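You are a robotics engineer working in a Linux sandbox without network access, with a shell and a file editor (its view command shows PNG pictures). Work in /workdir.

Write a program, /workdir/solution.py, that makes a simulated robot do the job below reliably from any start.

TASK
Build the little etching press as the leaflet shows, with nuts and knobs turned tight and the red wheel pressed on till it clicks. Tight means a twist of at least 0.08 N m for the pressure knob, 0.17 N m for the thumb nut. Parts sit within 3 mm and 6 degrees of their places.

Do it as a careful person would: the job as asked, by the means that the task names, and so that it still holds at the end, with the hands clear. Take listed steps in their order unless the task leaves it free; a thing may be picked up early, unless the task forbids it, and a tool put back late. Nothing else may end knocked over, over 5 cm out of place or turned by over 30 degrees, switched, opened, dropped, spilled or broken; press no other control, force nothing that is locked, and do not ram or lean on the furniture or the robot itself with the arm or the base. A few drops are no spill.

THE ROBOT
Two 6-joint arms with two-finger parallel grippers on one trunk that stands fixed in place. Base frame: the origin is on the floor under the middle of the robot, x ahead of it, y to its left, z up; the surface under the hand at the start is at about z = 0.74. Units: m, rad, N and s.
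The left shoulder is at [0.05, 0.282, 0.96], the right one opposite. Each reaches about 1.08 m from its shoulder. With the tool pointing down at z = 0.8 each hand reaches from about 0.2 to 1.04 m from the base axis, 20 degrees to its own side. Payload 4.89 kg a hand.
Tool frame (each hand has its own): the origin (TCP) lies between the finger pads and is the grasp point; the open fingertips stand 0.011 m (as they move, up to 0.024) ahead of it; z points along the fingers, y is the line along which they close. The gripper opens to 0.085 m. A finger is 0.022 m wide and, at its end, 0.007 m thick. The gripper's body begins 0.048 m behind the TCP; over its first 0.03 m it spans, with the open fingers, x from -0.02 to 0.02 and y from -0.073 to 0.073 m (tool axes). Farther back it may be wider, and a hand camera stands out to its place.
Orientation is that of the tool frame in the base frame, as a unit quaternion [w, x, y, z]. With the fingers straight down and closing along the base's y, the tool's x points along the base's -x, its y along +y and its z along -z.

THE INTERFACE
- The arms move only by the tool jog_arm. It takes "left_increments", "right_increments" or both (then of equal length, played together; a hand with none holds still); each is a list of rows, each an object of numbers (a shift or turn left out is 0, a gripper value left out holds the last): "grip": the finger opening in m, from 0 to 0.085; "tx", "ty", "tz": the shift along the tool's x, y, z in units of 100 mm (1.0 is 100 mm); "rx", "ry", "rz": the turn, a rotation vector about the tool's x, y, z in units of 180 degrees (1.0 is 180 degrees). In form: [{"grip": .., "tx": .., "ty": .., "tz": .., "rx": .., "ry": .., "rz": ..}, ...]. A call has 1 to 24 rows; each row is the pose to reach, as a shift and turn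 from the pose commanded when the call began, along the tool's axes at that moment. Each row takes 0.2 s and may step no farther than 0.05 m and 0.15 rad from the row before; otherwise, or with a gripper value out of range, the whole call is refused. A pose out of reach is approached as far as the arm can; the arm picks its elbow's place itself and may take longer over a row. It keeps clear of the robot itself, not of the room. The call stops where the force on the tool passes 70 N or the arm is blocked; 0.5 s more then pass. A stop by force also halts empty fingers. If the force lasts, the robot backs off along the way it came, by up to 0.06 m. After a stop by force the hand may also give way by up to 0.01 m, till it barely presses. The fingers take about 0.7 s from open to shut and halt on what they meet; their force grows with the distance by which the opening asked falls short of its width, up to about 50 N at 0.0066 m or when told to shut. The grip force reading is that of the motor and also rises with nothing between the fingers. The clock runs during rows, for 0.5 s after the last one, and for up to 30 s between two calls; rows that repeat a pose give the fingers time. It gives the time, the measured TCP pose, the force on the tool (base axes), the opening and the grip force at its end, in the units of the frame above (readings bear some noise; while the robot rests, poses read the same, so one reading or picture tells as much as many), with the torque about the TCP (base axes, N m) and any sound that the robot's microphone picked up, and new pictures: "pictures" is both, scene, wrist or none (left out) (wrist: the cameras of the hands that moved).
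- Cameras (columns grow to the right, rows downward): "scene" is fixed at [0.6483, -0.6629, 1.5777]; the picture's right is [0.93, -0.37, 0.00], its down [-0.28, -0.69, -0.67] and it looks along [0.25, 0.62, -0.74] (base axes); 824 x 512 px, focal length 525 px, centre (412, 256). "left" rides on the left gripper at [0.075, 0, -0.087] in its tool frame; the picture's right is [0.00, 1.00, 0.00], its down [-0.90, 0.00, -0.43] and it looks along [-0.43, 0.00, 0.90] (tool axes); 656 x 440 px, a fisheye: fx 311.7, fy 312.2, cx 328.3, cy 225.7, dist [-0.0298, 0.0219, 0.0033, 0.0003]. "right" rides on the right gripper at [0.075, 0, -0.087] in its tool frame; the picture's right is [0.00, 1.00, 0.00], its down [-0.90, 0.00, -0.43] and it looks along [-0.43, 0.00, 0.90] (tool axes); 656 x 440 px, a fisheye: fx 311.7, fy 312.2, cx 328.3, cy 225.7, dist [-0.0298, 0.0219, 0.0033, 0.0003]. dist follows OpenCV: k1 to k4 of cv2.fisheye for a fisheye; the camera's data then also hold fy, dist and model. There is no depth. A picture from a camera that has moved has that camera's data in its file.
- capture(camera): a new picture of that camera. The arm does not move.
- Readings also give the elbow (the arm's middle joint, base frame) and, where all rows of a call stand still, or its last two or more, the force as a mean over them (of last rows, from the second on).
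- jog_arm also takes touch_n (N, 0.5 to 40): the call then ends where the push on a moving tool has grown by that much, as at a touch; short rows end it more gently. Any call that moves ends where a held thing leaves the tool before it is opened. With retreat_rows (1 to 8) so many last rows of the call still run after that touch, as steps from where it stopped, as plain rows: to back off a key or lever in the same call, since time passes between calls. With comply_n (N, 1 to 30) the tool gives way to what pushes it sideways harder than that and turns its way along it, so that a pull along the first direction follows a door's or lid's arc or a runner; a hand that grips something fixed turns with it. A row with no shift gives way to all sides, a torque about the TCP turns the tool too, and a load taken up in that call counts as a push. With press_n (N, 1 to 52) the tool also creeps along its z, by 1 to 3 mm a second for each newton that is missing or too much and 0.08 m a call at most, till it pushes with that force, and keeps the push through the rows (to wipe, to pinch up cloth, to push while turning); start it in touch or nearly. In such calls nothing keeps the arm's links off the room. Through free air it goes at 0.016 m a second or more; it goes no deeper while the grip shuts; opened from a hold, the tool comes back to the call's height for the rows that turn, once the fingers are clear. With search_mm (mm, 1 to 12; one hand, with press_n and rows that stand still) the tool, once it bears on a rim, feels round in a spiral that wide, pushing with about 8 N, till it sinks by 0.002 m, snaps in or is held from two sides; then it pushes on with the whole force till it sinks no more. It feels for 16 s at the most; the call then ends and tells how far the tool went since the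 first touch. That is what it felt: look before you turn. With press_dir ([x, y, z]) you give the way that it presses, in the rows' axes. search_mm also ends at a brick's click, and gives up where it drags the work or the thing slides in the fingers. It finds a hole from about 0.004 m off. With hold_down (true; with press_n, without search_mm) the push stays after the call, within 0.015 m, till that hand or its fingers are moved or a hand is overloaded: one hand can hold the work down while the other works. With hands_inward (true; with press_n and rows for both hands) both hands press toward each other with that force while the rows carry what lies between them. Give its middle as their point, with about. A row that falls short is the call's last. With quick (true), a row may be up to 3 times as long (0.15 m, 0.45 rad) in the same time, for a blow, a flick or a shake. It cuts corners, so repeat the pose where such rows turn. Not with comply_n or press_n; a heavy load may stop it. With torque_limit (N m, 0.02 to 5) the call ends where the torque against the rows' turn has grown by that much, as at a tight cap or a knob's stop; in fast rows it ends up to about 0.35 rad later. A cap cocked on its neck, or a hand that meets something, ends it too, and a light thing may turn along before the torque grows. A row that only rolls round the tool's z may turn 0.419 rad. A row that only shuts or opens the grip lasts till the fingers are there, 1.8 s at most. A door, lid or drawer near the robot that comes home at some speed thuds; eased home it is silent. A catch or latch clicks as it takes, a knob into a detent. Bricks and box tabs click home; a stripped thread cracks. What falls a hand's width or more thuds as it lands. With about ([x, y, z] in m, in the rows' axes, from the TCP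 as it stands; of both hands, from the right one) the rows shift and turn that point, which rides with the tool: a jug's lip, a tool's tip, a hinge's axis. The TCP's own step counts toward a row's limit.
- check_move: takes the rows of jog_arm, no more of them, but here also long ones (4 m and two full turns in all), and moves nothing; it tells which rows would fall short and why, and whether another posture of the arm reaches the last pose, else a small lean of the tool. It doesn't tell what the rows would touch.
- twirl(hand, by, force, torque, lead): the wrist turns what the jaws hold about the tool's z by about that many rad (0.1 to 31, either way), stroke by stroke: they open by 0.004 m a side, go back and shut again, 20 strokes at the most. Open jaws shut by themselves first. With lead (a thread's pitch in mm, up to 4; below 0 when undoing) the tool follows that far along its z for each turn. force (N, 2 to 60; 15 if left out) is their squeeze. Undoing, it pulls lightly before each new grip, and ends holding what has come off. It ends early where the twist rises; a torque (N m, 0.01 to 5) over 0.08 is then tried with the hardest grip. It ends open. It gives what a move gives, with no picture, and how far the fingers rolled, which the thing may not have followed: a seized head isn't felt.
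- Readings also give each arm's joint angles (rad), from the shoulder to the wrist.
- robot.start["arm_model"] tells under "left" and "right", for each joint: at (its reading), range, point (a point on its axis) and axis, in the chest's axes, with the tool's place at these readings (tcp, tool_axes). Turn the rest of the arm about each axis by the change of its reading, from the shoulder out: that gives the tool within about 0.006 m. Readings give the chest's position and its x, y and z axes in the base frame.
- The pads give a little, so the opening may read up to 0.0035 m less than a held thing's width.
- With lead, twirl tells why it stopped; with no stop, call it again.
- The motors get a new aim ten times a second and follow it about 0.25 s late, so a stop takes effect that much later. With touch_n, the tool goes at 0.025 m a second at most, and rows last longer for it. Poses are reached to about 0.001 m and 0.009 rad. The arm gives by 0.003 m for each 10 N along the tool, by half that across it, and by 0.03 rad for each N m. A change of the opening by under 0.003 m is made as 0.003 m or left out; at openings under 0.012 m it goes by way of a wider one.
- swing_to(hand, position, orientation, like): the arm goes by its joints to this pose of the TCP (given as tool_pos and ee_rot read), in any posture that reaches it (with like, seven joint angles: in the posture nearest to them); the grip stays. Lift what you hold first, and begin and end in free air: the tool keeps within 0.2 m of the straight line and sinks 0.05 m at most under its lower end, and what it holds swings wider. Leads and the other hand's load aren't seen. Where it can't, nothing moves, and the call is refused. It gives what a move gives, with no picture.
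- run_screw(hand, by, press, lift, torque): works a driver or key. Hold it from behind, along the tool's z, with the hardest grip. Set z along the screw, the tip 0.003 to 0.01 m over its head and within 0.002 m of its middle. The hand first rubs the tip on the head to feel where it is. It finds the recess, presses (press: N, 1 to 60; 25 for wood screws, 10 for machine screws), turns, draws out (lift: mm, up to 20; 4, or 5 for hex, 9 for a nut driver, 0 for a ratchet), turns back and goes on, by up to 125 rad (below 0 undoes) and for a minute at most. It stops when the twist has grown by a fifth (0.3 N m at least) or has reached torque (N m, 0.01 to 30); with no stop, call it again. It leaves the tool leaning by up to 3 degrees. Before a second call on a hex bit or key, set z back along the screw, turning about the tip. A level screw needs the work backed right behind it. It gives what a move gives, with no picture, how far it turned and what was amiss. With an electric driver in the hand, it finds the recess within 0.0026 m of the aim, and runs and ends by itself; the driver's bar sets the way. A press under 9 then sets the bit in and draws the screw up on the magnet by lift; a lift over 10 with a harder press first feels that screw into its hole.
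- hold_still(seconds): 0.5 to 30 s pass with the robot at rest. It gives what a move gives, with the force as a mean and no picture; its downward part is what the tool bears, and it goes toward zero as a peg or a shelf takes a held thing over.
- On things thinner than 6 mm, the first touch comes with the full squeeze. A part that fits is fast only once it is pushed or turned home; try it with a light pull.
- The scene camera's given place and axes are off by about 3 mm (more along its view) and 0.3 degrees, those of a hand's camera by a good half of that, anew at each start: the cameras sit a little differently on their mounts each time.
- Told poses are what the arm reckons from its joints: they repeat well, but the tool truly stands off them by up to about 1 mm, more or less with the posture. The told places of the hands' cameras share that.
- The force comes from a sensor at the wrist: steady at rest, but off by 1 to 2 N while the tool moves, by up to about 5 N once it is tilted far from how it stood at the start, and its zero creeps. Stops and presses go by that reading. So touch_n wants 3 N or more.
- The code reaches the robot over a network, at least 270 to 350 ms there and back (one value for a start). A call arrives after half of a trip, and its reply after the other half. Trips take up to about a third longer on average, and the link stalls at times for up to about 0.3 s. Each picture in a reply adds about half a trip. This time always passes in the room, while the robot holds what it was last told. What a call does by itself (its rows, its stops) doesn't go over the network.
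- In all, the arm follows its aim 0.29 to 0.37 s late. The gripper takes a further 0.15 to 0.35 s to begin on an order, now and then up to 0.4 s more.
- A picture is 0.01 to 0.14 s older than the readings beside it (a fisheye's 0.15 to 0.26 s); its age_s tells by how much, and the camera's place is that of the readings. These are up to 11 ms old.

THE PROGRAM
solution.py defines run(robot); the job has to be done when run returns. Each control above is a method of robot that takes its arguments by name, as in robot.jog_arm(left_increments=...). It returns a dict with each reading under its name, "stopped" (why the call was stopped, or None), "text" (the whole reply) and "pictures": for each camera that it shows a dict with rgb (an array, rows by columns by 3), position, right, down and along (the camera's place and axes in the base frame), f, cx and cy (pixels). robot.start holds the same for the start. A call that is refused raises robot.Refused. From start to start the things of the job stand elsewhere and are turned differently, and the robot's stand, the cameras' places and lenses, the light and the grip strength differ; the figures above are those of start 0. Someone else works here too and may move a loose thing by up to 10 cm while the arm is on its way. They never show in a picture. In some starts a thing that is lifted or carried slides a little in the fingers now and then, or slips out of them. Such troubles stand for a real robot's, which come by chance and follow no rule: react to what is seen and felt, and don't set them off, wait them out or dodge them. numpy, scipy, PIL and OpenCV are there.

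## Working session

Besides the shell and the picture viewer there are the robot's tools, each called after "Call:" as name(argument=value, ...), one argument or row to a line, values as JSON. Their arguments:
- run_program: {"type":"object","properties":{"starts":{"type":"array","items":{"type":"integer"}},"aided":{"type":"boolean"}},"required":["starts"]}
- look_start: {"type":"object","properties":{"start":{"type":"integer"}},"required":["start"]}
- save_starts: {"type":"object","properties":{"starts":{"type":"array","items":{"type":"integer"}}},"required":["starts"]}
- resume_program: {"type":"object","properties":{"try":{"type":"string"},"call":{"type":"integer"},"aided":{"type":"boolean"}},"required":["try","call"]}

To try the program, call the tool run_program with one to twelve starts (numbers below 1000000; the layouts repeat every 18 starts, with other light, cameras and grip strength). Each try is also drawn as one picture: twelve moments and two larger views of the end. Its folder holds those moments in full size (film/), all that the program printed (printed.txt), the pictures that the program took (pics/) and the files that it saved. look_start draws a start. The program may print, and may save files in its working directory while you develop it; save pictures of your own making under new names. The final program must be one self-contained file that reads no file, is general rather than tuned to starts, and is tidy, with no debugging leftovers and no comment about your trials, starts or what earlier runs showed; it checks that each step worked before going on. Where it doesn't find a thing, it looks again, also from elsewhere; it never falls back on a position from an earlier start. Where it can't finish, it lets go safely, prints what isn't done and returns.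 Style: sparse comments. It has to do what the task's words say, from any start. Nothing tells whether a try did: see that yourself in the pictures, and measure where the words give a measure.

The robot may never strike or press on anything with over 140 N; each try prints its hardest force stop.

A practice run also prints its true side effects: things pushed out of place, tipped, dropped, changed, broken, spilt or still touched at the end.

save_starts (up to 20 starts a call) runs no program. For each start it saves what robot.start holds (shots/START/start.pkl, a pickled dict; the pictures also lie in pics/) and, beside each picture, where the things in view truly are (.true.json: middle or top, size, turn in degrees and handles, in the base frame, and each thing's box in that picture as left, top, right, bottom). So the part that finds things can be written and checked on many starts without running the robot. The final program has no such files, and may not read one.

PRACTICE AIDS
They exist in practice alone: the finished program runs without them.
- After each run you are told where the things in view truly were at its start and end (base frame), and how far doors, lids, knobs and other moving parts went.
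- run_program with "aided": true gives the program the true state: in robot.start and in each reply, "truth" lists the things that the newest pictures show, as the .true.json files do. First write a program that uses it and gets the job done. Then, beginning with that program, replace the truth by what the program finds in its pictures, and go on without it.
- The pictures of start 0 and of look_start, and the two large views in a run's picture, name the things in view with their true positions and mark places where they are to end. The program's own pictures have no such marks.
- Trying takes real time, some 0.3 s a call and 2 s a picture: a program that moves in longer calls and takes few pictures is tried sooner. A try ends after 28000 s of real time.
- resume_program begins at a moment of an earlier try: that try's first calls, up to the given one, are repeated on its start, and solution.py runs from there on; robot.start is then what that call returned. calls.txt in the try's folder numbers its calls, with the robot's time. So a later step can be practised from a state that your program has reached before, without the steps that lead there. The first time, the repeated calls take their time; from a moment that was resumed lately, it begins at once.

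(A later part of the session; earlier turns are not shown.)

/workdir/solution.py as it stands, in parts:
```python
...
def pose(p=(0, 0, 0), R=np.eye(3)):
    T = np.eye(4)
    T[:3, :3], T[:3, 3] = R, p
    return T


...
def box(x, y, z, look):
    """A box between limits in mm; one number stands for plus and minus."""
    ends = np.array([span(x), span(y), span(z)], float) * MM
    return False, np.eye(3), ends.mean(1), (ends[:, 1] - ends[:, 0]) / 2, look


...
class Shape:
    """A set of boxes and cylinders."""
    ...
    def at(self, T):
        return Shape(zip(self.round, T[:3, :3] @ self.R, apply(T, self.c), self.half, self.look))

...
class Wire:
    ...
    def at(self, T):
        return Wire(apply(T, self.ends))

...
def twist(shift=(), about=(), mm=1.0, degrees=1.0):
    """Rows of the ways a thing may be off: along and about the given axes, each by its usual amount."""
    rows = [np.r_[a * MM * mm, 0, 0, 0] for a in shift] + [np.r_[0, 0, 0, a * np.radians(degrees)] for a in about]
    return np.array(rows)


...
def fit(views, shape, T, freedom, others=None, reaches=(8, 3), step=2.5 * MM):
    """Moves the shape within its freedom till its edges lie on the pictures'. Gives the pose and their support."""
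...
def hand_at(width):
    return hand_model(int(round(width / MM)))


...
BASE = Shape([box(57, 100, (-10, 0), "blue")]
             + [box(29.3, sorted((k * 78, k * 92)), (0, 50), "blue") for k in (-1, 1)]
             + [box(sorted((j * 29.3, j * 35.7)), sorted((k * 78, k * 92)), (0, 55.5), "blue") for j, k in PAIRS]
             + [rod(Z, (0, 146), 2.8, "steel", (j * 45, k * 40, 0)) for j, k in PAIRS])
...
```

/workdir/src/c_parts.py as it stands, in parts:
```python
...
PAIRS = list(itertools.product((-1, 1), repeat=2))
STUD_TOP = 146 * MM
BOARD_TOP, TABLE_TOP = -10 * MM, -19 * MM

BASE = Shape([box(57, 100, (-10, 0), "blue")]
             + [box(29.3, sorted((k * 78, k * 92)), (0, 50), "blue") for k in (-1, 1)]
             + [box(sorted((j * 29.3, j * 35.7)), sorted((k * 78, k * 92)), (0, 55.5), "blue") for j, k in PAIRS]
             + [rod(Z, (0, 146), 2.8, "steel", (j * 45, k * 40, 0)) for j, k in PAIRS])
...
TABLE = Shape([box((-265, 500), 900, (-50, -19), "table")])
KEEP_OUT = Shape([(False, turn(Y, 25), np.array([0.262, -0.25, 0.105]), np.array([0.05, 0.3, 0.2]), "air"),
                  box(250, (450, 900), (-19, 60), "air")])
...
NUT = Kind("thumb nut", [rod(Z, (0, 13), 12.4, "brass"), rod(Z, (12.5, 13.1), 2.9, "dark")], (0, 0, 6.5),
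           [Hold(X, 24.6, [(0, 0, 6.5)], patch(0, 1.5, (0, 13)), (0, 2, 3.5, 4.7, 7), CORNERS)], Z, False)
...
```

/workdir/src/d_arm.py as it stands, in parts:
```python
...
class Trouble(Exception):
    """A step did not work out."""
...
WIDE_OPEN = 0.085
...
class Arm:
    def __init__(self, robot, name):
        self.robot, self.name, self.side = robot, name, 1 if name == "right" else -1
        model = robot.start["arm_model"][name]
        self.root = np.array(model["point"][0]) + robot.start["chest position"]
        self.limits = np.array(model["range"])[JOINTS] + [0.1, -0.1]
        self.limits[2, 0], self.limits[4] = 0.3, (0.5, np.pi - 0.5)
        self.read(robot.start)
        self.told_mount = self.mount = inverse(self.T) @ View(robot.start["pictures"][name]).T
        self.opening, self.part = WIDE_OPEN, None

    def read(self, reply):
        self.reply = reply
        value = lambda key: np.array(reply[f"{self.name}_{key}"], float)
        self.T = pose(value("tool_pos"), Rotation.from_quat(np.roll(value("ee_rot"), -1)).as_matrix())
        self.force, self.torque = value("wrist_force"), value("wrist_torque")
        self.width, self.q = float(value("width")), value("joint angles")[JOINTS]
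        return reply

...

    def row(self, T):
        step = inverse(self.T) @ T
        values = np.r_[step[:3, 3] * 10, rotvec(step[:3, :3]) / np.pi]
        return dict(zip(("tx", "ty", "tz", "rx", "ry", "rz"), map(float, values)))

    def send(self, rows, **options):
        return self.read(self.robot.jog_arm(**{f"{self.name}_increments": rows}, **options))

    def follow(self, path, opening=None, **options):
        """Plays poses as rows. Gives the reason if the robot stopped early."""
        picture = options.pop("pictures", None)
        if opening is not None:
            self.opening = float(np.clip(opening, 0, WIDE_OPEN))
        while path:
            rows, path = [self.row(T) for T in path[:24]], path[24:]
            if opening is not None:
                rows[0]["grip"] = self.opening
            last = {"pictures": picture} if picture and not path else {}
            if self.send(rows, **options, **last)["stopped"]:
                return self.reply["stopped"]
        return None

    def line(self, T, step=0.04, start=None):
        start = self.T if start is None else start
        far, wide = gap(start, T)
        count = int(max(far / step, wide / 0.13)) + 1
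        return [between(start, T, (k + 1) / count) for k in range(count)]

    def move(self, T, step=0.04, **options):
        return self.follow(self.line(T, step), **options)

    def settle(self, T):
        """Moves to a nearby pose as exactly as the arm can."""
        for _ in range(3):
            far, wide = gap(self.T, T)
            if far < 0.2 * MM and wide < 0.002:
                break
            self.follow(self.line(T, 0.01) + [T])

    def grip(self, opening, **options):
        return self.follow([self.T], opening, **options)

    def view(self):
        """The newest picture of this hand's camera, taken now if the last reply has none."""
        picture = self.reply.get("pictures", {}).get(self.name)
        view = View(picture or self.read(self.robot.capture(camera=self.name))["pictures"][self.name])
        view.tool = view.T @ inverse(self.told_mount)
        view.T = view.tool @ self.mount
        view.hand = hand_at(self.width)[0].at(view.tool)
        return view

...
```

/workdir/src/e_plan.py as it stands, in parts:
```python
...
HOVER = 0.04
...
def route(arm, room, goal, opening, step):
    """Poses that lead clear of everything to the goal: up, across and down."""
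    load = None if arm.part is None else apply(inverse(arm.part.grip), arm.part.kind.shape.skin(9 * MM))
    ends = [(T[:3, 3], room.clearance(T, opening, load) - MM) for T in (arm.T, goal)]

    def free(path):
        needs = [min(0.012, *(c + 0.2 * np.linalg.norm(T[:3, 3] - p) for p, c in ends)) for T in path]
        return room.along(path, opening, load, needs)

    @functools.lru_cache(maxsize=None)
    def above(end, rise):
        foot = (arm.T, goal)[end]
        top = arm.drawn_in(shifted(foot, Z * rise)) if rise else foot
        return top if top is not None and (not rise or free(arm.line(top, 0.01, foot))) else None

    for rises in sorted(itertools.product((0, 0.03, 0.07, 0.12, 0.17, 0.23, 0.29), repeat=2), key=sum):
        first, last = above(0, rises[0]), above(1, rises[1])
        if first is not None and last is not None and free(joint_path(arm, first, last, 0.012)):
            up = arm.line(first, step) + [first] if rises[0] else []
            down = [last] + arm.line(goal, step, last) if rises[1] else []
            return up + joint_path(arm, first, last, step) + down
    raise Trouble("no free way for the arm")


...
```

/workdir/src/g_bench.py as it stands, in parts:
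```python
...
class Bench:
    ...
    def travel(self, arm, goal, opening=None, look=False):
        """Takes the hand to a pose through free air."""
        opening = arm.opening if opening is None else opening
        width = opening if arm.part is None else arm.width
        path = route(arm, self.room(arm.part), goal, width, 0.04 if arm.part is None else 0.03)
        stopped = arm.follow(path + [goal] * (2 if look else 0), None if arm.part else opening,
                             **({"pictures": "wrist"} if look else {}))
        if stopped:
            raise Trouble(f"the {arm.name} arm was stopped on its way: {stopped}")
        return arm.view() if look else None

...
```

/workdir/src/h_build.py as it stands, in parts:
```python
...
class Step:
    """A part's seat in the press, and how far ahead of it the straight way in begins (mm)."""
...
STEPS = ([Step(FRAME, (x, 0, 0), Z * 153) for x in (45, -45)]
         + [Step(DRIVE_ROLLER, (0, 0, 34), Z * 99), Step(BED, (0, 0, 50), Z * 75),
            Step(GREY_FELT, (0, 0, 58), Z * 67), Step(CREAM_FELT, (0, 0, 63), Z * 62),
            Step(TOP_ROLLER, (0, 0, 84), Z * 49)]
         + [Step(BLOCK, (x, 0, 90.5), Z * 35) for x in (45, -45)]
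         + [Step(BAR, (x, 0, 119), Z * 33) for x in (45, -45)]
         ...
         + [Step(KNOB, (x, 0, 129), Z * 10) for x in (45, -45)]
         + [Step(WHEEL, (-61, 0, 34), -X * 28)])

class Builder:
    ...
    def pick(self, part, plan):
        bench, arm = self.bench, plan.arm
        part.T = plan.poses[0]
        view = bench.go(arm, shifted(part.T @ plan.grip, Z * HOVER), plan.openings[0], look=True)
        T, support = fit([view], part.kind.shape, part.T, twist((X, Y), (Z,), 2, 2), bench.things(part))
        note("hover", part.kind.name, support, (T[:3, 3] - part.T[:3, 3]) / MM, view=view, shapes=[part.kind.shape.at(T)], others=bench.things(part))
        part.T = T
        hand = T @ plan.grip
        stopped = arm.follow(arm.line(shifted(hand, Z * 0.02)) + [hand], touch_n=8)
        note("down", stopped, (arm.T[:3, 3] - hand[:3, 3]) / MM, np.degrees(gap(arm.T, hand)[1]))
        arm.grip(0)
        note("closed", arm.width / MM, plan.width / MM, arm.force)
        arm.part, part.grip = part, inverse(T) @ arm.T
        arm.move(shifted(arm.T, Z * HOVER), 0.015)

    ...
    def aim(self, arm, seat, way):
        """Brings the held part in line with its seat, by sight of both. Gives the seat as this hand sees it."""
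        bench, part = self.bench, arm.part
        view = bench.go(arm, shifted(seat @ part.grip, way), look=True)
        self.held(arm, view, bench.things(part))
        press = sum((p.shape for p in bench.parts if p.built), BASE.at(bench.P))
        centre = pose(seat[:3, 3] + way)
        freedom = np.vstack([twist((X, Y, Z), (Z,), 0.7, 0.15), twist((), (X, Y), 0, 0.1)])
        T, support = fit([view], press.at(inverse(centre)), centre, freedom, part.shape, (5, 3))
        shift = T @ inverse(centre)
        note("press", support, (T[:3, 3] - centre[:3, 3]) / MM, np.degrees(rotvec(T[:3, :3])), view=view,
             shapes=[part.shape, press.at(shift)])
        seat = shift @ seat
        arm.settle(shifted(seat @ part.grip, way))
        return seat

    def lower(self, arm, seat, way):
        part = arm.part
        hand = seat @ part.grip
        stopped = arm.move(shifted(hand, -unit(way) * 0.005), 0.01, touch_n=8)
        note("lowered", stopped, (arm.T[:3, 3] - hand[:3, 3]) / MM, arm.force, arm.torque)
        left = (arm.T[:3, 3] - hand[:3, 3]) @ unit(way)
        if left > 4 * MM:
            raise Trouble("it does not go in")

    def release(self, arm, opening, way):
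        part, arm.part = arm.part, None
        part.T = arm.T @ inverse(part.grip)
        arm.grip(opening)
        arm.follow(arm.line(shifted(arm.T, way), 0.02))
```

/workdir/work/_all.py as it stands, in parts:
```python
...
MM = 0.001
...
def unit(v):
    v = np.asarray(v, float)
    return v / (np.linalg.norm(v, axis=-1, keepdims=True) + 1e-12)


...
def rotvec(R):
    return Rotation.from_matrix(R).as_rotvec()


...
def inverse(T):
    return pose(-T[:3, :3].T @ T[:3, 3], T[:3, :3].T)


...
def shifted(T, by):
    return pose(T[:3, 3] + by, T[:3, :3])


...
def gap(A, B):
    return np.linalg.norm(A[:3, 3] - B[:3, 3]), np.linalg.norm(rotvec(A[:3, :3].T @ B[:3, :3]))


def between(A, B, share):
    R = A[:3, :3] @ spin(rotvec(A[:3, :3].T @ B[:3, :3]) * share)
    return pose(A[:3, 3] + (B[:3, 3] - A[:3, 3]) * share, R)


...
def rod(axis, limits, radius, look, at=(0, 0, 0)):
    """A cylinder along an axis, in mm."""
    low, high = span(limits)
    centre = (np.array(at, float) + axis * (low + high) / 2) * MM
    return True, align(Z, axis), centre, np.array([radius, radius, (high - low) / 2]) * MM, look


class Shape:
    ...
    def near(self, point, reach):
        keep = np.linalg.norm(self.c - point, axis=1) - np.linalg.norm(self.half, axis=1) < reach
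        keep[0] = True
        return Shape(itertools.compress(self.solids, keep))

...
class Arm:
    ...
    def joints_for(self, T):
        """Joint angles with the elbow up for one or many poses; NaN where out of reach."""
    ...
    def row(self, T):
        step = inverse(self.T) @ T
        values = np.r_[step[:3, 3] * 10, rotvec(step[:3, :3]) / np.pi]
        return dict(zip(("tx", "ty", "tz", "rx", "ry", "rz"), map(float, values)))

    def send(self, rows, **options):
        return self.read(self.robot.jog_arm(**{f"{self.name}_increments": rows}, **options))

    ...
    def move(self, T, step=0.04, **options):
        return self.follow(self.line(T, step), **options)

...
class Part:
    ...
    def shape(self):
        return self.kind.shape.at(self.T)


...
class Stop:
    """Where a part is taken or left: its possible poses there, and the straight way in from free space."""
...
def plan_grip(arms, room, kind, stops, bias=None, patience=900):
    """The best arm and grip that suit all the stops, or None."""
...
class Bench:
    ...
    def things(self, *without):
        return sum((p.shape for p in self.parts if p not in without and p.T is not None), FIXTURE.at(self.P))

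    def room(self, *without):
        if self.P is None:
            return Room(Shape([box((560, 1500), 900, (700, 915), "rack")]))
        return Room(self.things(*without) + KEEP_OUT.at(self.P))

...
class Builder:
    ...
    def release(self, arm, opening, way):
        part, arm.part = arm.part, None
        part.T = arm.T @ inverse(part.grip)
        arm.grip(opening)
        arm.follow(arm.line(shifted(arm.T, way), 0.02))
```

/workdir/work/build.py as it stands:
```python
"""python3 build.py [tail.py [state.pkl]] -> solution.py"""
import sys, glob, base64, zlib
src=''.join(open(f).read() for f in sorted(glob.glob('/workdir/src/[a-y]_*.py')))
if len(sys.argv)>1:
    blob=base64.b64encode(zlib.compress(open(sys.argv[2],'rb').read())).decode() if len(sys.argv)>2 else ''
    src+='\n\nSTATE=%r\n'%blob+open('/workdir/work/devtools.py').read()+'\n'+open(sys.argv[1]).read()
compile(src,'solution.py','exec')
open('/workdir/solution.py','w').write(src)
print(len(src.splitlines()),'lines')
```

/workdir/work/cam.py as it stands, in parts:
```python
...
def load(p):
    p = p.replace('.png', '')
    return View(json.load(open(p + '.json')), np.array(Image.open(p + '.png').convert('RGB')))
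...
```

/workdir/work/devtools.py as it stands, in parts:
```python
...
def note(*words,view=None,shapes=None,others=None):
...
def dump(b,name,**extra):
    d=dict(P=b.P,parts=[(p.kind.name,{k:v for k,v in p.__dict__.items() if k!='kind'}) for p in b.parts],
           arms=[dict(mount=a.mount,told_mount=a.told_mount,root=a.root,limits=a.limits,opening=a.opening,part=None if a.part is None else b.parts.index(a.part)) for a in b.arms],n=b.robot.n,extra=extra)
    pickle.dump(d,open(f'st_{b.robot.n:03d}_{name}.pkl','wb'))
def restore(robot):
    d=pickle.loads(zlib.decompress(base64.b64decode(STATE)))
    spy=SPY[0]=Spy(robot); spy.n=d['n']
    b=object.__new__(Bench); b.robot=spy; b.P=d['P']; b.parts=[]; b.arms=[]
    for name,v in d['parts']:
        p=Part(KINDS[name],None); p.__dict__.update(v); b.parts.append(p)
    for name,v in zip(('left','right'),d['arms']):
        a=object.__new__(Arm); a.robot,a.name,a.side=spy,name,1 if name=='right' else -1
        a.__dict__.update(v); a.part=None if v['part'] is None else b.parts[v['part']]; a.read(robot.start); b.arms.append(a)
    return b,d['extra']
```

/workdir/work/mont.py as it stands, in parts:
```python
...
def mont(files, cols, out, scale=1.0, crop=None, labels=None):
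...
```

View /workdir/work/m.png

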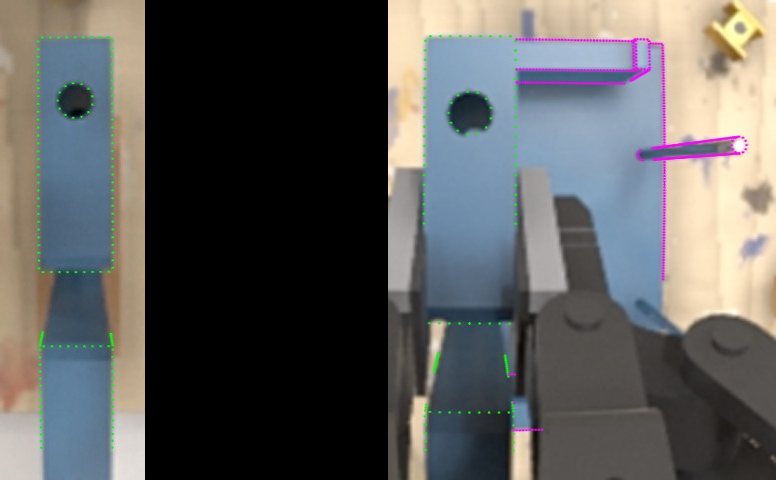

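```bash
cd /workdir/work; cat > tail_b.py <<'E'
def run(robot):
    b,ex=restore(robot); B=Builder(b); arm=b.arms[0]; part=arm.part; seat=ex['seat']
    T0=arm.T.copy(); cmd=T0.copy(); q0=arm.q.copy()
    def rel(T,hold=1,n=1):
        nonlocal cmd
        keep=arm.T; arm.T=cmd
        rows=[arm.row(between(cmd,T,(k+1)/n)) for k in range(n)]; rows+=rows[-1:]*hold
        arm.send(rows); cmd=T
        print(((T[:3,3]-T0[:3,3])*1e3).round(1),'err',(arm.T[:3,3]-T[:3,3])*1e3,np.degrees(rotvec(arm.T[:3,:3]@T[:3,:3].T)),'dq',((arm.q-arm.joints_for(T))*1e3).round(0))
    rel(T0); 
    for d in [(0,0,10),(0,0,20),(0,0,10),(0,0,5),(0,0,0),(1,0,0),(2,0,0),(1,0,0),(0,0,0),(0,1,0),(0,2,0),(0,0,0),(0,0,30),(0,0,0)]:
        rel(shifted(T0,np.array(d)*MM))
    rel(T0,5)
    b.robot.loud=True
    hand=seat@part.grip
    arm.move(shifted(hand,Z*0.135),0.01,touch_n=15)
    arm.move(shifted(hand,Z*0.10),0.005,comply_n=4)
    arm.move(shifted(hand,Z*0.05),0.01,touch_n=25)
    arm.move(shifted(hand,-Z*0.005),0.01,touch_n=25)
    note('left',(arm.T[:3,3]-hand[:3,3])*1e3)
    b.robot.loud=False
    B.release(arm,ex['opening'],Z*0.05); part.built=True
    dump(b,'step1')
E
python3 build.py tail_b.py ../runs/007_start0/st_023_aimed0.pkl
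```

```text
1050 lines
```

Call:
resume_program(
  try="007_start0",
  call=23,
)

```text
start 0: the program ran to its end; ended at 119 s after 22 calls; force stops 0; side effects: none; picture: runs/008_start0/film.png
truly, at the start (base frame, m): drive roller middle [0.906, -0.111, 0.765], turned -90.0 degrees; top roller middle [0.915, -0.181, 0.765], turned -90.0 degrees; press bed middle [0.867, 0.33, 0.761], turned -90.0 degrees; grey press felt middle [0.778, 0.33, 0.759], turned -90.0 degrees; cream press felt middle [0.693, 0.33, 0.759], turned -90.0 degrees; side frame middle [0.95, 0.395, 0.809], turned -90.0 degrees; bearing block middle [0.745, -0.048, 0.76], turned 136.0 degrees; bridge bar middle [0.818, -0.132, 0.755], turned 93.0 degrees; side frame middle [0.95, 0.26, 0.809], turned -90.0 degrees; bearing block middle [0.707, 0.101, 0.76], turned 94.0 degrees; bridge bar middle [0.782, -0.307, 0.755], turned 95.0 degrees; thumb nut middle [0.631, 0.046, 0.749], turned -87.0 degrees; thumb nut middle [0.67, -0.113, 0.755], turned 125.0 degrees; thumb nut middle [0.749, -0.224, 0.755], turned -90.0 degrees; thumb nut middle [0.843, -0.231, 0.755], turned -8.0 degrees; pressure knob middle [0.69, -0.23, 0.774], turned -90.0 degrees
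truly, at the end (base frame, m): drive roller middle [0.906, -0.111, 0.765], turned -90.0 degrees; top roller middle [0.915, -0.181, 0.765], turned -90.0 degrees; press bed middle [0.867, 0.33, 0.761], turned -90.0 degrees; grey press felt middle [0.778, 0.33, 0.759], turned -90.0 degrees; cream press felt middle [0.693, 0.33, 0.759], turned -90.0 degrees; side frame middle [0.89, 0.061, 0.821], turned -90.0 degrees; bearing block middle [0.745, -0.048, 0.76], turned 136.0 degrees; bridge bar middle [0.818, -0.132, 0.755], turned 93.0 degrees; side frame middle [0.95, 0.26, 0.809], turned -90.0 degrees; bearing block middle [0.707, 0.101, 0.76], turned 94.0 degrees; bridge bar middle [0.782, -0.307, 0.755], turned 95.0 degrees; thumb nut middle [0.631, 0.046, 0.749], turned -87.0 degrees; thumb nut middle [0.67, -0.113, 0.755], turned 125.0 degrees; thumb nut middle [0.749, -0.224, 0.755], turned -90.0 degrees; thumb nut middle [0.843, -0.231, 0.755], turned -8.0 degrees; pressure knob middle [0.69, -0.23, 0.774], turned -90.0 degrees
q [ 0. -2.  3. -1.  1.  1.]
[ 0.  0. 20.] err [-0.5 -0.5  0.2] [0. 0. 0.] dq [ 0.  2. -6. -4.  1.  1.]
[ 0.  0. 10.] err [-0.4 -0.1  0.1] [0. 0. 0.] dq [ 0. -1. -2. -3.  1.  1.]
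[0. 0. 5.] err [-0.4 -0.3  0.9] [0. 0. 0.] dq [ 0.  3. -9. -8.  1.  1.]
[0. 0. 0.] err [-0.3  0.5  0.2] [0. 0. 0.] dq [-1.  1. -1. -2.  1.  1.]
[1. 0. 0.] err [-0.4 -0.3  0.1] [0. 0. 0.] dq [ 1.  2. -3. -4.  1.  1.]
[2. 0. 0.] err [-0.7  0.3  0.1] [0. 0. 0.] dq [-0. -3.  3.  0.  1. -1.]
[1. 0. 0.] err [0.3 0.3 0.1] [0. 0. 0.] dq [-0.  3. -8. -6.  1. -1.]
[0. 0. 0.] err [0.  0.4 0.2] [0. 0. 0.] dq [-1.  2. -6. -6.  1. -1.]
[0. 1. 0.] err [-0.2  0.6  0.3] [0. 0. 0.] dq [ 1.  0. -2. -3.  1.  0.]
[0. 2. 0.] err [-0.5  0.4  0.2] [0. 0. 0.] dq [-0. -2.  2. -1.  2.  1.]
[0. 0. 0.] err [ 0.5  0.5 -0.3] [0. 0. 0.] dq [-1.  4. -8. -6.  1. -1.]
[ 0.  0. 30.] err [0.2 0.3 1.1] [0. 0. 0.] dq [nan nan nan nan nan nan]
[0. 0. 0.] err [-0.7  0.1 -0.4] [ 0.41  0.06 -0.1 ] dq [ 2.  2. -8. -7.  6. -1.]
[0. 0. 0.] err [-0.7  0.1  0.1] [ 0.41  0.06 -0.1 ] dq [ 0.  2. -8. -9.  6. -1.]
   # 40 jog_arm {'left_increments': 2, 'touch_n': 15} 
      time_s: 106.4 | left_tool_pos: [0.8894, 0.0488, 1.012] | left_ee_rot: [0.186, 0.683, -0.681, 0.187] | left_wrist_force: [-0.1, 1.4, -2.5] | left_wrist_torque: [-0.09, 0.01, 0.0] | left_width: 0.014 | left_finger_force: 50.0 | left joints allow a turn about the tool's z of: [4.712, -1.222]
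   # 41 jog_arm {'left_increments': 8, 'comply_n': 4} 
      time_s: 109.0 | left_tool_pos: [0.8893, 0.0491, 0.9764] | left_ee_rot: [0.186, 0.683, -0.681, 0.187] | left_wrist_force: [-0.2, 1.0, -2.5] | left_wrist_torque: [-0.08, -0.02, 0.02] | left_width: 0.014 | left_finger_force: 49.6 | left joints allow a turn about the tool's z of: [4.712, -1.222]
   # 42 jog_arm {'left_increments': 6, 'touch_n': 25} 
      time_s: 112.1 | left_tool_pos: [0.8897, 0.0492, 0.9257] | left_ee_rot: [0.186, 0.683, -0.681, 0.187] | left_wrist_force: [-0.5, 0.7, -2.5] | left_wrist_torque: [-0.03, -0.06, 0.04] | left_width: 0.014 | left_finger_force: 49.2 | left joints allow a turn about the tool's z of: [4.712, -1.222]
   # 43 jog_arm {'left_increments': 6, 'touch_n': 25} 
      time_s: 115.3 | left_tool_pos: [0.8893, 0.0485, 0.8758] | left_ee_rot: [0.184, 0.683, -0.682, 0.186] | left_wrist_force: [0.8, -0.4, 6.1] | left_wrist_torque: [0.3, -0.04, -0.01] | left_width: 0.014 | left_finger_force: 50.0 | left joints allow a turn about the tool's z of: [4.712, -1.222]
[43 115s] left [-0.09 -0.49 -0.54]
```

```bash
cd /workdir
cd work; cat >> dev.py <<'E'
def unpack(d):
    v=object.__new__(View); v.T,v.tool,v.focal,v.centre,v.lens=d['T'],d['tool'],d['focal'],d['centre'],d['lens']
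    v.rgb=d['rgb'].astype(np.float32); v.soft=cv2.GaussianBlur(v.rgb,(0,0),0.7); v.hand=hand_at(d.get('width',0.085))[0].at(v.tool); return v
def survey(run): return [unpack(d) for d in pickle.load(open(glob.glob(f'/workdir/runs/{run:03d}_*/survey.pkl')[0],'rb'))]
E
cat > t_d2.py <<'E'
from dev import *
V=survey(6); P=pose([.845,.06,.759])
fr=twist((X,Y,Z),(),1.5)
for name,sh in [('studs',Shape(BASE.solids[7:])),('lugs',Shape(BASE.solids[3:7])),('stands',Shape(BASE.solids[1:3])),('plate',Shape(BASE.solids[:1]))]:
    for vs in (V[:6],V[6:],V):
        T,s=fit(vs,sh,P,fr,BASE.at(P) if 0 else None,(4,3,2),2*MM); print(name,(T[:3,3]-P[:3,3])*1e3,round(s,2))
for z0 in (-11,-10,-9,-8):
  for z1 in (0,1,2,3):
    T,s=fit(V,Shape([box(57,100,(z0,z1),'b')]),P,twist((X,Y),(),1),Shape(BASE.solids[1:]).at(P),(2,),2*MM); print(z0,z1,round(s,3),end=' | ')
E
python3 t_d2.py
```

```text
studs [-0.28  0.01  1.46] 0.64
studs [-0.24 -0.03  2.83] 0.65
studs [-0.25  0.    2.27] 0.64
lugs [-0.51  0.09  0.49] 0.33
lugs [-0.49 -0.13  2.25] 0.34
lugs [-0.46  0.06  1.21] 0.32
stands [3.55 0.08 0.51] 0.35
stands [ 2.44 -0.33  2.7 ] 0.34
stands [2.68 0.37 1.44] 0.33
plate [-1.15  0.04  1.  ] 0.57
plate [-1.16 -0.62  3.42] 0.62
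plate [-1.23  0.11  2.31] 0.56
-11 0 0.556 | -11 1 0.551 | -11 2 0.524 | -11 3 0.487 | -10 0 0.584 | -10 1 0.584 | -10 2 0.555 | -10 3 0.517 | -9 0 0.613 | -9 1 0.616 | -9 2 0.588 | -9 3 0.548 | -8 0 0.628 | -8 1 0.636 | -8 2 0.61 | -8 3 0.574 | 
```

```bash
cd /workdir; python3 - <<'E'
s=open('src/c_parts.py').read()
old=s[s.index('BOARD_TOP, TABLE_TOP'):s.index('KEEP_OUT =')]
new='''BOARD_TOP, TABLE_TOP = -12 * MM, -21 * MM

BASE = Shape([box(57, 100, (-10, 0), "blue")]
             + [box(29.3, sorted((k * 78, k * 92)), (0, 49), "blue") for k in (-1, 1)]
             + [box(sorted((j * 29.3, j * 35.7)), sorted((k * 78, k * 92)), (0, 55), "blue") for j, k in PAIRS]
             + [rod(Z, (0, 146), 2.8, "steel", (j * 45, k * 40, 0)) for j, k in PAIRS])
HOLDER = Shape([box((-170, -140), (-370, -270), (-12, 8), "rack")]
               + [rod(Z, (7.5, 8.1), 4.8, "dark", (-155, y, 0)) for y in (-350, -290)])
BOARD = Shape([box((-205, 145), 400, (-21, -12), "wood")])
RACKS = Shape([box((45, 95), (y - 18, y + 18), (-12, -7), "rack") for y in (-171, -241)]
              + [box((105 + k * 10.7 - 3, 105 + k * 10.7 + 3), (y - 40, y + 40), (-12, -2), "rack")
                 for y in (200, 335) for k in (-1, 1)]
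              + [box((81 + k * 11 - 3, 81 + k * 11 + 3), (-355, -307), (-12, 0), "rack") for k in (-1, 1)]
              + [box((x - 20, x + 20), (270 + k * y - 6, 270 + k * y + 6), (-12, -4), "rack")
                 for x, y in ((-152, 50), (-67, 50), (22, 70)) for k in (-1, 1)])
TABLE = Shape([box((-265, 500), 900, (-50, -21), "table")])
'''
s=s.replace(old,new)
open('src/c_parts.py','w').write(s)
s=open('src/f_find.py').read().replace('0.759','0.761'); open('src/f_find.py','w').write(s)
s=open('src/d_arm.py').read()
old=s[s.index('    def row(self, T):'):s.index('    def view(self):')]
new='''    def row(self, T):
        step = inverse(self.aim) @ T
        values = np.r_[step[:3, 3] * 10, rotvec(step[:3, :3]) / np.pi]
        return dict(zip(("tx", "ty", "tz", "rx", "ry", "rz"), map(float, values)))

    def follow(self, path, opening=None, look=False, **options):
        """Plays poses as rows. Gives the reason if the robot stopped early."""
        while path:
            now, path = path[:24], path[24:]
            rows = [self.row(T) for T in now]
            if opening is not None:
                self.opening = rows[0]["grip"] = float(np.clip(opening, 0, WIDE_OPEN))
            if look and not path:
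                options["pictures"] = "wrist"
            self.read(self.robot.jog_arm(**{f"{self.name}_increments": rows}, **options))
            far, wide = gap(now[-1], self.T)
            if self.reply["stopped"] or "press_n" in options or far > 6 * MM or wide > 0.04:
                self.aim = self.T
            else:
                self.aim = now[-1] if options.keys() - {"pictures"} else between(now[-1], self.T, 0.25)
            if self.reply["stopped"]:
                return self.reply["stopped"]
        return None

    def line(self, T, step=0.04, start=None):
        start = self.aim if start is None else start
        far, wide = gap(start, T)
        count = int(max(far / step, wide / 0.13)) + 1
        return [between(start, T, (k + 1) / count) for k in range(count)]

    def move(self, T, step=0.04, **options):
        return self.follow(self.line(T, step), **options)

    def grip(self, opening, **options):
        return self.follow([self.aim], opening, **options)

    def press(self, way, force, rows=2, **options):
        """Creeps along a direction till the hand pushes with this force."""
        direction = [float(v) for v in unit(way) @ self.aim[:3, :3]]
        return self.follow([self.aim] * rows, press_n=force, press_dir=direction, **options)

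'''
s=s.replace(old,new).replace("        self.opening, self.part = WIDE_OPEN, None","        self.aim, self.opening, self.part = self.T, WIDE_OPEN, None")
open('src/d_arm.py','w').write(s)
s=open('src/g_bench.py').read()
s=s.replace('''None if arm.part else opening,
                             **({"pictures": "wrist"} if look else {}))''','None if arm.part else opening, look)')
open('src/g_bench.py','w').write(s)
s=open('src/e_plan.py').read()
s=s.replace('(arm.T, goal)','(arm.aim, goal)')
open('src/e_plan.py','w').write(s)
s=open('src/h_build.py').read()
s=s.replace('arm.settle(shifted(seat @ part.grip, way))','arm.move(shifted(seat @ part.grip, way))').replace('arm.move(shifted(arm.T, Z * HOVER), 0.015)','arm.move(shifted(arm.aim, Z * HOVER), 0.015)').replace('arm.line(shifted(arm.T, way), 0.02)','arm.line(shifted(arm.aim, way), 0.02)')
old=s[s.index('    def lower('):s.index('    def release(')]
new='''    def lower(self, arm, seat, way):
        """Brings the held part home along its way, feeling round where it catches."""
        hand, out = seat @ arm.part.grip, unit(way)
        left = np.linalg.norm(way)
        for _ in range(8):
            ahead = (arm.aim[:3, 3] - hand[:3, 3]) @ out
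            stopped = arm.move(shifted(arm.aim, -out * (ahead + 0.004)), 0.01, touch_n=12)
            before, left = left, (arm.T[:3, 3] - hand[:3, 3]) @ out
            note("lowered", bool(stopped), (arm.T[:3, 3] - hand[:3, 3]) / MM, arm.force, arm.torque)
            if left < 3 * MM:
                return
            if before - left < 1.5 * MM:
                arm.press(-out, 10, search_mm=3)
                note("searched", (arm.T[:3, 3] - hand[:3, 3]) / MM, arm.force, arm.reply["text"].splitlines()[-1])
        raise Trouble("it does not go in")

'''
s=s.replace(old,new).replace('(0, 0, 34), Z * 99','(0, 0, 33), Z * 100').replace('(0, 0, 50), Z * 75','(0, 0, 49), Z * 76').replace('(0, 0, 58), Z * 67','(0, 0, 57), Z * 68').replace('(0, 0, 63), Z * 62','(0, 0, 62), Z * 63').replace('(0, 0, 84), Z * 49','(0, 0, 83), Z * 50').replace('(x, 0, 90.5), Z * 35','(x, 0, 89.5), Z * 36').replace('(-61, 0, 34)','(-61, 0, 33)')
open('src/h_build.py','w').write(s)
s=open('work/devtools.py').read()
s=s.replace("a.read(robot.start); b.arms","a.read(robot.start); a.aim=v.get('aim',a.T); b.arms").replace("dict(mount=a.mount,","dict(aim=a.aim,mount=a.mount,")
open('work/devtools.py','w').write(s)
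E
cd work; cat > tail_c.py <<'E'
def run(robot):
    b,ex=restore(robot); B=Builder(b); spy=b.robot
    for k,step in enumerate(STEPS[:11]):
        if k<sum(p.built for p in b.parts): continue
        dump(b,f'step{k}')
        part=[p for p in b.parts if p.kind is step.kind and not p.built][0]
        plan=B.plan(part,step); arm=plan.arm
        B.pick(part,plan)
        seat=B.aim(arm,plan.poses[1],step.way)
        try: B.lower(arm,seat,step.way)
        except Trouble as e: print(e); return
        B.release(arm,plan.openings[1],step.way); part.built=True
        note('placed',(inverse(b.P)@part.T)[:3,3]*1e3)
    dump(b,'step11')
E
ls ../runs/008_start0; tail -2 ../runs/008_start0/calls.txt; python3 build.py tail_c.py ../runs/008_start0/st_045_step1.pkl
```

```text
calls.txt
film
film.png
printed.txt
solution.py
st_045_step1.pkl
44 117.3 s jog_arm
45 119.0 s jog_arm
1046 lines
```

Call:
resume_program(
  try="008_start0",
  call=45,
)

```text
start 0: the program ran to its end; ended at 498 s after 116 calls; force stops 0; side effects: none; picture: runs/009_start0/film.png
truly, at the start (base frame, m): drive roller middle [0.906, -0.111, 0.765], turned -90.0 degrees; top roller middle [0.915, -0.181, 0.765], turned -90.0 degrees; press bed middle [0.867, 0.33, 0.761], turned -90.0 degrees; grey press felt middle [0.778, 0.33, 0.759], turned -90.0 degrees; cream press felt middle [0.693, 0.33, 0.759], turned -90.0 degrees; side frame middle [0.95, 0.395, 0.809], turned -90.0 degrees; bearing block middle [0.745, -0.048, 0.76], turned 136.0 degrees; bridge bar middle [0.818, -0.132, 0.755], turned 93.0 degrees; side frame middle [0.95, 0.26, 0.809], turned -90.0 degrees; bearing block middle [0.707, 0.101, 0.76], turned 94.0 degrees; bridge bar middle [0.782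, -0.307, 0.755], turned 95.0 degrees; thumb nut middle [0.631, 0.046, 0.749], turned -87.0 degrees; thumb nut middle [0.67, -0.113, 0.755], turned 125.0 degrees; thumb nut middle [0.749, -0.224, 0.755], turned -90.0 degrees; thumb nut middle [0.843, -0.231, 0.755], turned -8.0 degrees; pressure knob middle [0.69, -0.23, 0.774], turned -90.0 degrees
truly, at the end (base frame, m): drive roller middle [0.836, 0.06, 0.795], turned -90.0 degrees; top roller middle [0.844, 0.06, 0.845], turned -90.0 degrees; press bed middle [0.845, 0.062, 0.815], turned 90.0 degrees; grey press felt middle [0.844, 0.062, 0.821], turned 90.0 degrees; cream press felt middle [0.846, 0.062, 0.826], turned -90.0 degrees; side frame middle [0.89, 0.061, 0.821], turned -90.0 degrees; bearing block middle [0.89, 0.061, 0.862], turned 90.0 degrees; bridge bar middle [0.889, 0.06, 0.886], turned 90.0 degrees; side frame middle [0.799, 0.061, 0.821], turned -90.0 degrees; bearing block middle [0.799, 0.061, 0.862], turned 90.0 degrees; bridge bar middle [0.8, 0.061, 0.886], turned -90.0 degrees; thumb nut middle [0.631, 0.046, 0.748], turned -86.0 degrees; thumb nut middle [0.67, -0.113, 0.755], turned 125.0 degrees; thumb nut middle [0.749, -0.224, 0.755], turned -90.0 degrees; thumb nut middle [0.843, -0.231, 0.755], turned -8.0 degrees; pressure knob middle [0.69, -0.23, 0.774], turned -90.0 degrees
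d 0.81 [-0.58 -0.83 -0.34] [-0.2   0.02 -0.14]
[101 320s] press 0.56 [0.35 1.55 1.91] [-0.04 -0.07  0.07]
[103 325s] lowered False [ 0.19  0.23 -1.81] [-0.2  0.7  5.6] [-0.06  0.1  -0.01]
[105 329s] placed [ 0.44  1.66 62.33]
[108 342s] hover top roller 0.45 [-0.1  -0.83  0.  ]
[109 344s] down None [ 0.23 -0.29  0.36] 0.20
[110 346s] closed 31.70 32.00 [-0.6  0.5 -0.1]
[112 354s] held 0.45 [ 1.21 -0.05 -0.87] [-0.   -0.63 -0.03]
[112 354s] press 0.44 [ 0.26 -0.61  0.22] [ 0.07 -0.05  0.11]
[114 358s] lowered False [ 0.51  0.1  -0.37] [ 0.6 -0.8  5.6] [-0.04 -0.03  0.02]
[116 362s] placed [ 0.99 -0.44 82.9 ]
[120 379s] hover bearing block 0.61 [-1.09  0.42  0.  ]
[121 382s] down None [ 0.01  0.29 -0.91] 0.37
[122 384s] closed 21.30 21.00 [0.2 0.6 0.9]
[124 391s] held 0.53 [ 0.17 -1.75 -0.89] [-0.52 -0.04 -0.01]
[124 391s] press 0.44 [-1.49  0.72  1.12] [ 0.08 -0.09  0.02]
[126 396s] lowered False [ 0.33 -0.15 -0.7 ] [ 1.2 -2.3  5.4] [-0.19 -0.04 -0.01]
[128 400s] placed [44.21  0.31 90.01]
[129 405s] hover bearing block 0.59 [-1.49  0.55  0.  ]
[130 407s] down None [-0.61  0.65 -0.35] 0.27
[131 409s] closed 21.60 21.00 [ 0.3 -0.1  0.3]
[133 415s] held 0.49 [-0.62 -1.01 -0.5 ] [-0.12 -0.07 -0.03]
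[133 415s] press 0.53 [-1.61  1.04  1.46] [0.07 0.01 0.1 ]
[135 420s] lowered False [ 0.41 -0.07 -1.55] [ 3.4 -1.3  4.5] [ 0.01  0.02 -0.04]
[137 424s] placed [-46.01   0.93  89.41]
[139 434s] hover bridge bar 0.77 [0.32 1.38 0.  ]
[140 437s] down None [ 0.26  0.31 -0.31] 0.19
[141 439s] closed 17.90 18.00 [0.3 1.4 1. ]
[143 446s] held 0.74 [ 0.21 -1.28 -0.94] [-0.36 -0.    0.29]
[143 446s] press 0.52 [0.6  1.43 0.77] [ 0.06 -0.02  0.09]
[145 451s] lowered True [ 0.25 -0.58  9.35] [0.  0.6 0.6] [-0.14  0.07  0.  ]
[146 452s] lowered True [ 0.25 -0.48  9.35] [0.5 0.5 0.5] [-0.1   0.1  -0.04]
[147 458s] searched [-1.45 -1.38 -0.95] [0.7 0.1 2.5] stopped in row 2 (left hand): it sank and bears again, or is held from two sides; the commanded pose is now the measured one
[148 459s] lowered False [-1.45 -1.38 -0.95] [-0.2  0.2  5.9] [-0.11  0.06  0.  ]
[150 463s] placed [ 44.5   -0.09 118.89]
[152 473s] hover bridge bar 0.62 [ 0.27 -0.27  0.  ]
[153 476s] down None [-0.09  0.1  -0.13] 0.15
[154 478s] closed 17.90 18.00 [0.3 0.2 0.1]
[157 490s] held 0.67 [ 0.05  0.82 -0.68] [ 0.23 -0.03  0.13]
[157 490s] press 0.59 [0.4  0.38 0.66] [ 0.11  0.16 -0.07]
[159 494s] lowered False [ 0.32  0.23 -0.83] [-0.3 -0.1  5.2] [-0.05 -0.04  0.  ]
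[161 498s] placed [-44.35   0.67 118.83]
```

```bash
cd /workdir/runs/009_start0; head -48 printed.txt | cut -c1-170; ls film | head -20; ls *.pkl; cd /workdir/work; python3 -c "
from mont import mont
import glob
f=sorted(glob.glob('../runs/009_start0/o_*press*'))
mont(f,5,'m.png',scale=0.6)"
```

```text
[47 128s] hover side frame 0.71 [-1.11  0.64  0.  ]
[48 131s] down None [ 0.55 -0.51 -0.02] 0.29
[49 133s] closed 14.00 14.00 [0.7 0.6 1.1]
[51 140s] held 0.71 [ 0.85 -0.8  -0.72] [ 0.16 -0.15 -0.08]
[51 140s] press 0.59 [-1.07  0.62  0.29] [-0.    0.05  0.09]
[53 144s] lowered True [  0.02  -0.4  129.46] [ 0.  -0.4 -0.5] [ 0.06 -0.04  0.  ]
[54 145s] lowered True [  0.52  -0.2  129.46] [ 0.9  0.  -1.3] [-0.1  -0.23  0.12]
[55 156s] searched [ 1.82 -1.1  49.26] [ 0.7 -0.3 -3.6] chest axes: [[1.0, 0.0, -0.0001], [0.0, 1.0, 0.0], [0.0001, 0.0, 1.0]]
[56 159s] lowered False [ 1.82 -1.1   0.06] [-4.3  0.   4.9] [ 0.29 -0.29  0.15]
[58 164s] placed [-45.09   2.43  -0.15]
[61 179s] hover drive roller 0.39 [-0.41 -0.72  0.  ]
[62 182s] down None [ 0.18 -0.59  0.28] 0.31
[63 184s] closed 31.70 32.00 [-0.7  1.4  0.5]
[65 190s] held 0.47 [ 0.97 -0.31 -0.1 ] [-0.01  0.71  0.21]
[65 190s] press 0.50 [ 0.   -0.14  0.43] [-0.11 -0.16 -0.01]
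[67 197s] lowered False [ 0.71 -0.17  0.89] [-0.3  0.2  7.5] [-0.1   0.23  0.02]
[69 202s] placed [ 0.91 -0.56 34.31]
[72 225s] hover press bed 0.59 [0.64 1.77 0.  ]
[73 228s] down None [ 0.39  0.53 -0.1 ] 0.29
[74 231s] closed 55.90 56.00 [-0.7 -0.6  0.3]
[77 244s] held 0.60 [ 0.19  0.5  -0.47] [-0.63  0.09  0.18]
[77 244s] press 0.49 [-1.    0.13  0.39] [-0.01  0.03  0.03]
[79 250s] lowered True [-0.03  0.28  4.56] [ 0.3 -0.1  1.3] [0.13 0.07 0.01]
[80 252s] lowered True [-0.43  0.18  4.56] [1.1 0.  1.4] [-0.14  0.19 -0.02]
[81 256s] searched [ 0.77  0.78 -0.64] [ 0.2 -0.6  0. ] stopped in row 2 (left hand): it sank and bears again, or is held from two sides; the commanded pose is now the me
[82 257s] lowered False [ 1.17  0.68 -0.64] [-2.4  0.5  6.6] [ 0.   -0.03 -0.02]
[84 261s] placed [-0.    0.86 48.44]
[86 270s] hover grey felt 0.54 [0.37 1.79 0.  ]
[87 273s] down None [ 0.18  0.1  -0.22] 0.24
[88 275s] closed 52.00 52.00 [ 0.1 -0.4  0. ]
[91 288s] held 0.67 [ 0.15  0.63 -0.57] [0.48 0.03 0.25]
[91 288s] press 0.51 [-1.63  0.94  0.41] [-0.15 -0.1  -0.11]
[93 294s] lowered False [-0.01  0.29  0.47] [-1.1  0.3  8.5] [0.08 0.19 0.  ]
[95 298s] placed [-1.64  1.1  57.72]
[97 307s] hover cream felt 0.75 [0.37 0.83 0.  ]
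[98 310s] down None [-0.35 -0.02 -0.62] 0.35
[99 312s] closed 52.00 52.00 [-0.3  0.4  0. ]
[101 320s] held 0.81 [-0.58 -0.83 -0.34] [-0.2   0.02 -0.14]
[101 320s] press 0.56 [0.35 1.55 1.91] [-0.04 -0.07  0.07]
[103 325s] lowered False [ 0.19  0.23 -1.81] [-0.2  0.7  5.6] [-0.06  0.1  -0.01]
[105 329s] placed [ 0.44  1.66 62.33]
[108 342s] hover top roller 0.45 [-0.1  -0.83  0.  ]
[109 344s] down None [ 0.23 -0.29  0.36] 0.20
[110 346s] closed 31.70 32.00 [-0.6  0.5 -0.1]
[112 354s] held 0.45 [ 1.21 -0.05 -0.87] [-0.   -0.63 -0.03]
[112 354s] press 0.44 [ 0.26 -0.61  0.22] [ 0.07 -0.05  0.11]
[114 358s] lowered False [ 0.51  0.1  -0.37] [ 0.6 -0.8  5.6] [-0.04 -0.03  0.02]
[116 362s] placed [ 0.99 -0.44 82.9 ]
00_79s.png
01_96s.png
02_109s.png
03_133s.png
04_165s.png
05_202s.png
06_231s.png
07_273s.png
08_321s.png
09_379s.png
10_422s.png
11_498s.png
st_045_step1.pkl
st_058_step2.pkl
st_069_step3.pkl
st_084_step4.pkl
st_095_step5.pkl
st_105_step6.pkl
st_116_step7.pkl
st_128_step8.pkl
st_137_step9.pkl
st_150_step10.pkl
st_161_step11.pkl
```

View /workdir/work/m.png

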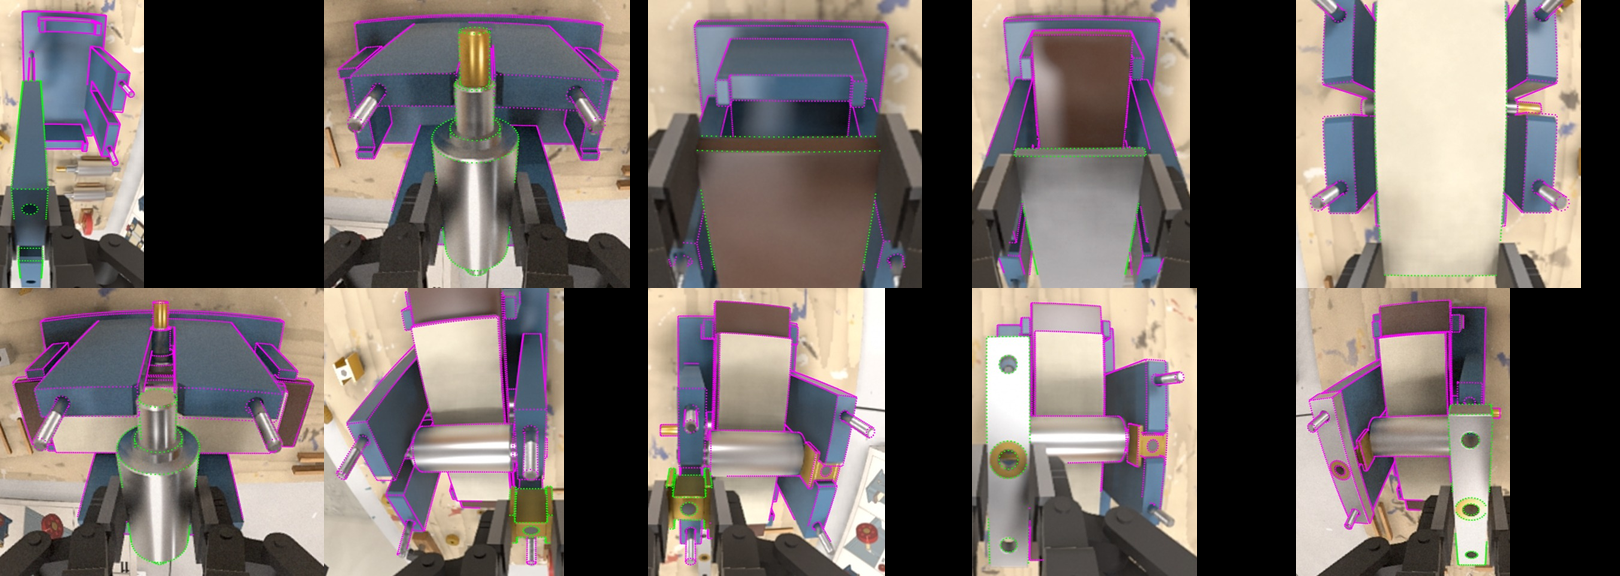

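```bash
cd /workdir; python3 - <<'E'
s=open('src/h_build.py').read()
s=s.replace('(0, 0, 33), Z * 100','(0, 0, 34), Z * 99').replace('(0, 0, 49), Z * 76','(0, 0, 50), Z * 75').replace('(0, 0, 57), Z * 68','(0, 0, 58), Z * 67').replace('(0, 0, 62), Z * 63','(0, 0, 63), Z * 62').replace('(0, 0, 83), Z * 50','(0, 0, 84), Z * 49').replace('(x, 0, 89.5), Z * 36','(x, 0, 90.3), Z * 35').replace('(-61, 0, 33)','(-61, 0, 34)')
open('src/h_build.py','w').write(s)
s=open('src/c_parts.py').read()
s=s.replace('(0, 49), "blue")','(0, 50), "blue")').replace('(0, 55), "blue")','(0, 55.5), "blue")')
open('src/c_parts.py','w').write(s)
E
cd work; cat > tail_d.py <<'E'
def run(robot):
    b,ex=restore(robot); B=Builder(b); spy=b.robot
    step=Step(NUT,(-45,40,143),Z*10)
    part=[p for p in b.parts if p.kind is NUT and not p.built and abs(p.T[1,3]+.113)<.01][0]
    stops=[Stop(part.T@NUT.alike,Z*HOVER,(0.016,0.008)),Stop(b.P@step.seat@NUT.alike,step.way,(0.008,))]
    plan=plan_grip(b.arms,b.room(part),NUT,stops,lambda G:100*(1+G[:,2,2])); arm=plan.arm
    B.pick(part,plan)
    seat=B.aim(arm,plan.poses[1],step.way)
    dump(b,'aimed',seat=seat)
    h=lambda: (inverse(b.P)@arm.T@inverse(part.grip))[:3,3]*1e3
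    spy.loud=True
    arm.move(shifted(arm.aim,-Z*0.025),0.004,touch_n=5); note('nut at',h())
    arm.press(-Z,5); note('nut at',h())
    dump(b,'on',seat=seat)
    for k in range(3):
        arm.read(spy.twirl(hand=arm.name,by=6.3,force=20,lead=1.0,torque=0.22)); arm.aim=arm.T; note('nut at',h())
        spy.loud=False
        arm.follow([arm.aim]*2,None,True); v=arm.view()
        g=arm.T@inverse(part.grip)
        T,s=fit([v],NUT.shape,g,twist((Z,),(),3),b.things(part),(12,6,3),1*MM); note('seen',(inverse(b.P)@T)[:3,3]*1e3,s,view=v,shapes=[NUT.shape.at(T),b.things(part).near(T[:3,3],0.01)])
        spy.loud=True
E
python3 build.py tail_d.py ../runs/009_start0/st_161_step11.pkl
```

```text
1053 lines
```

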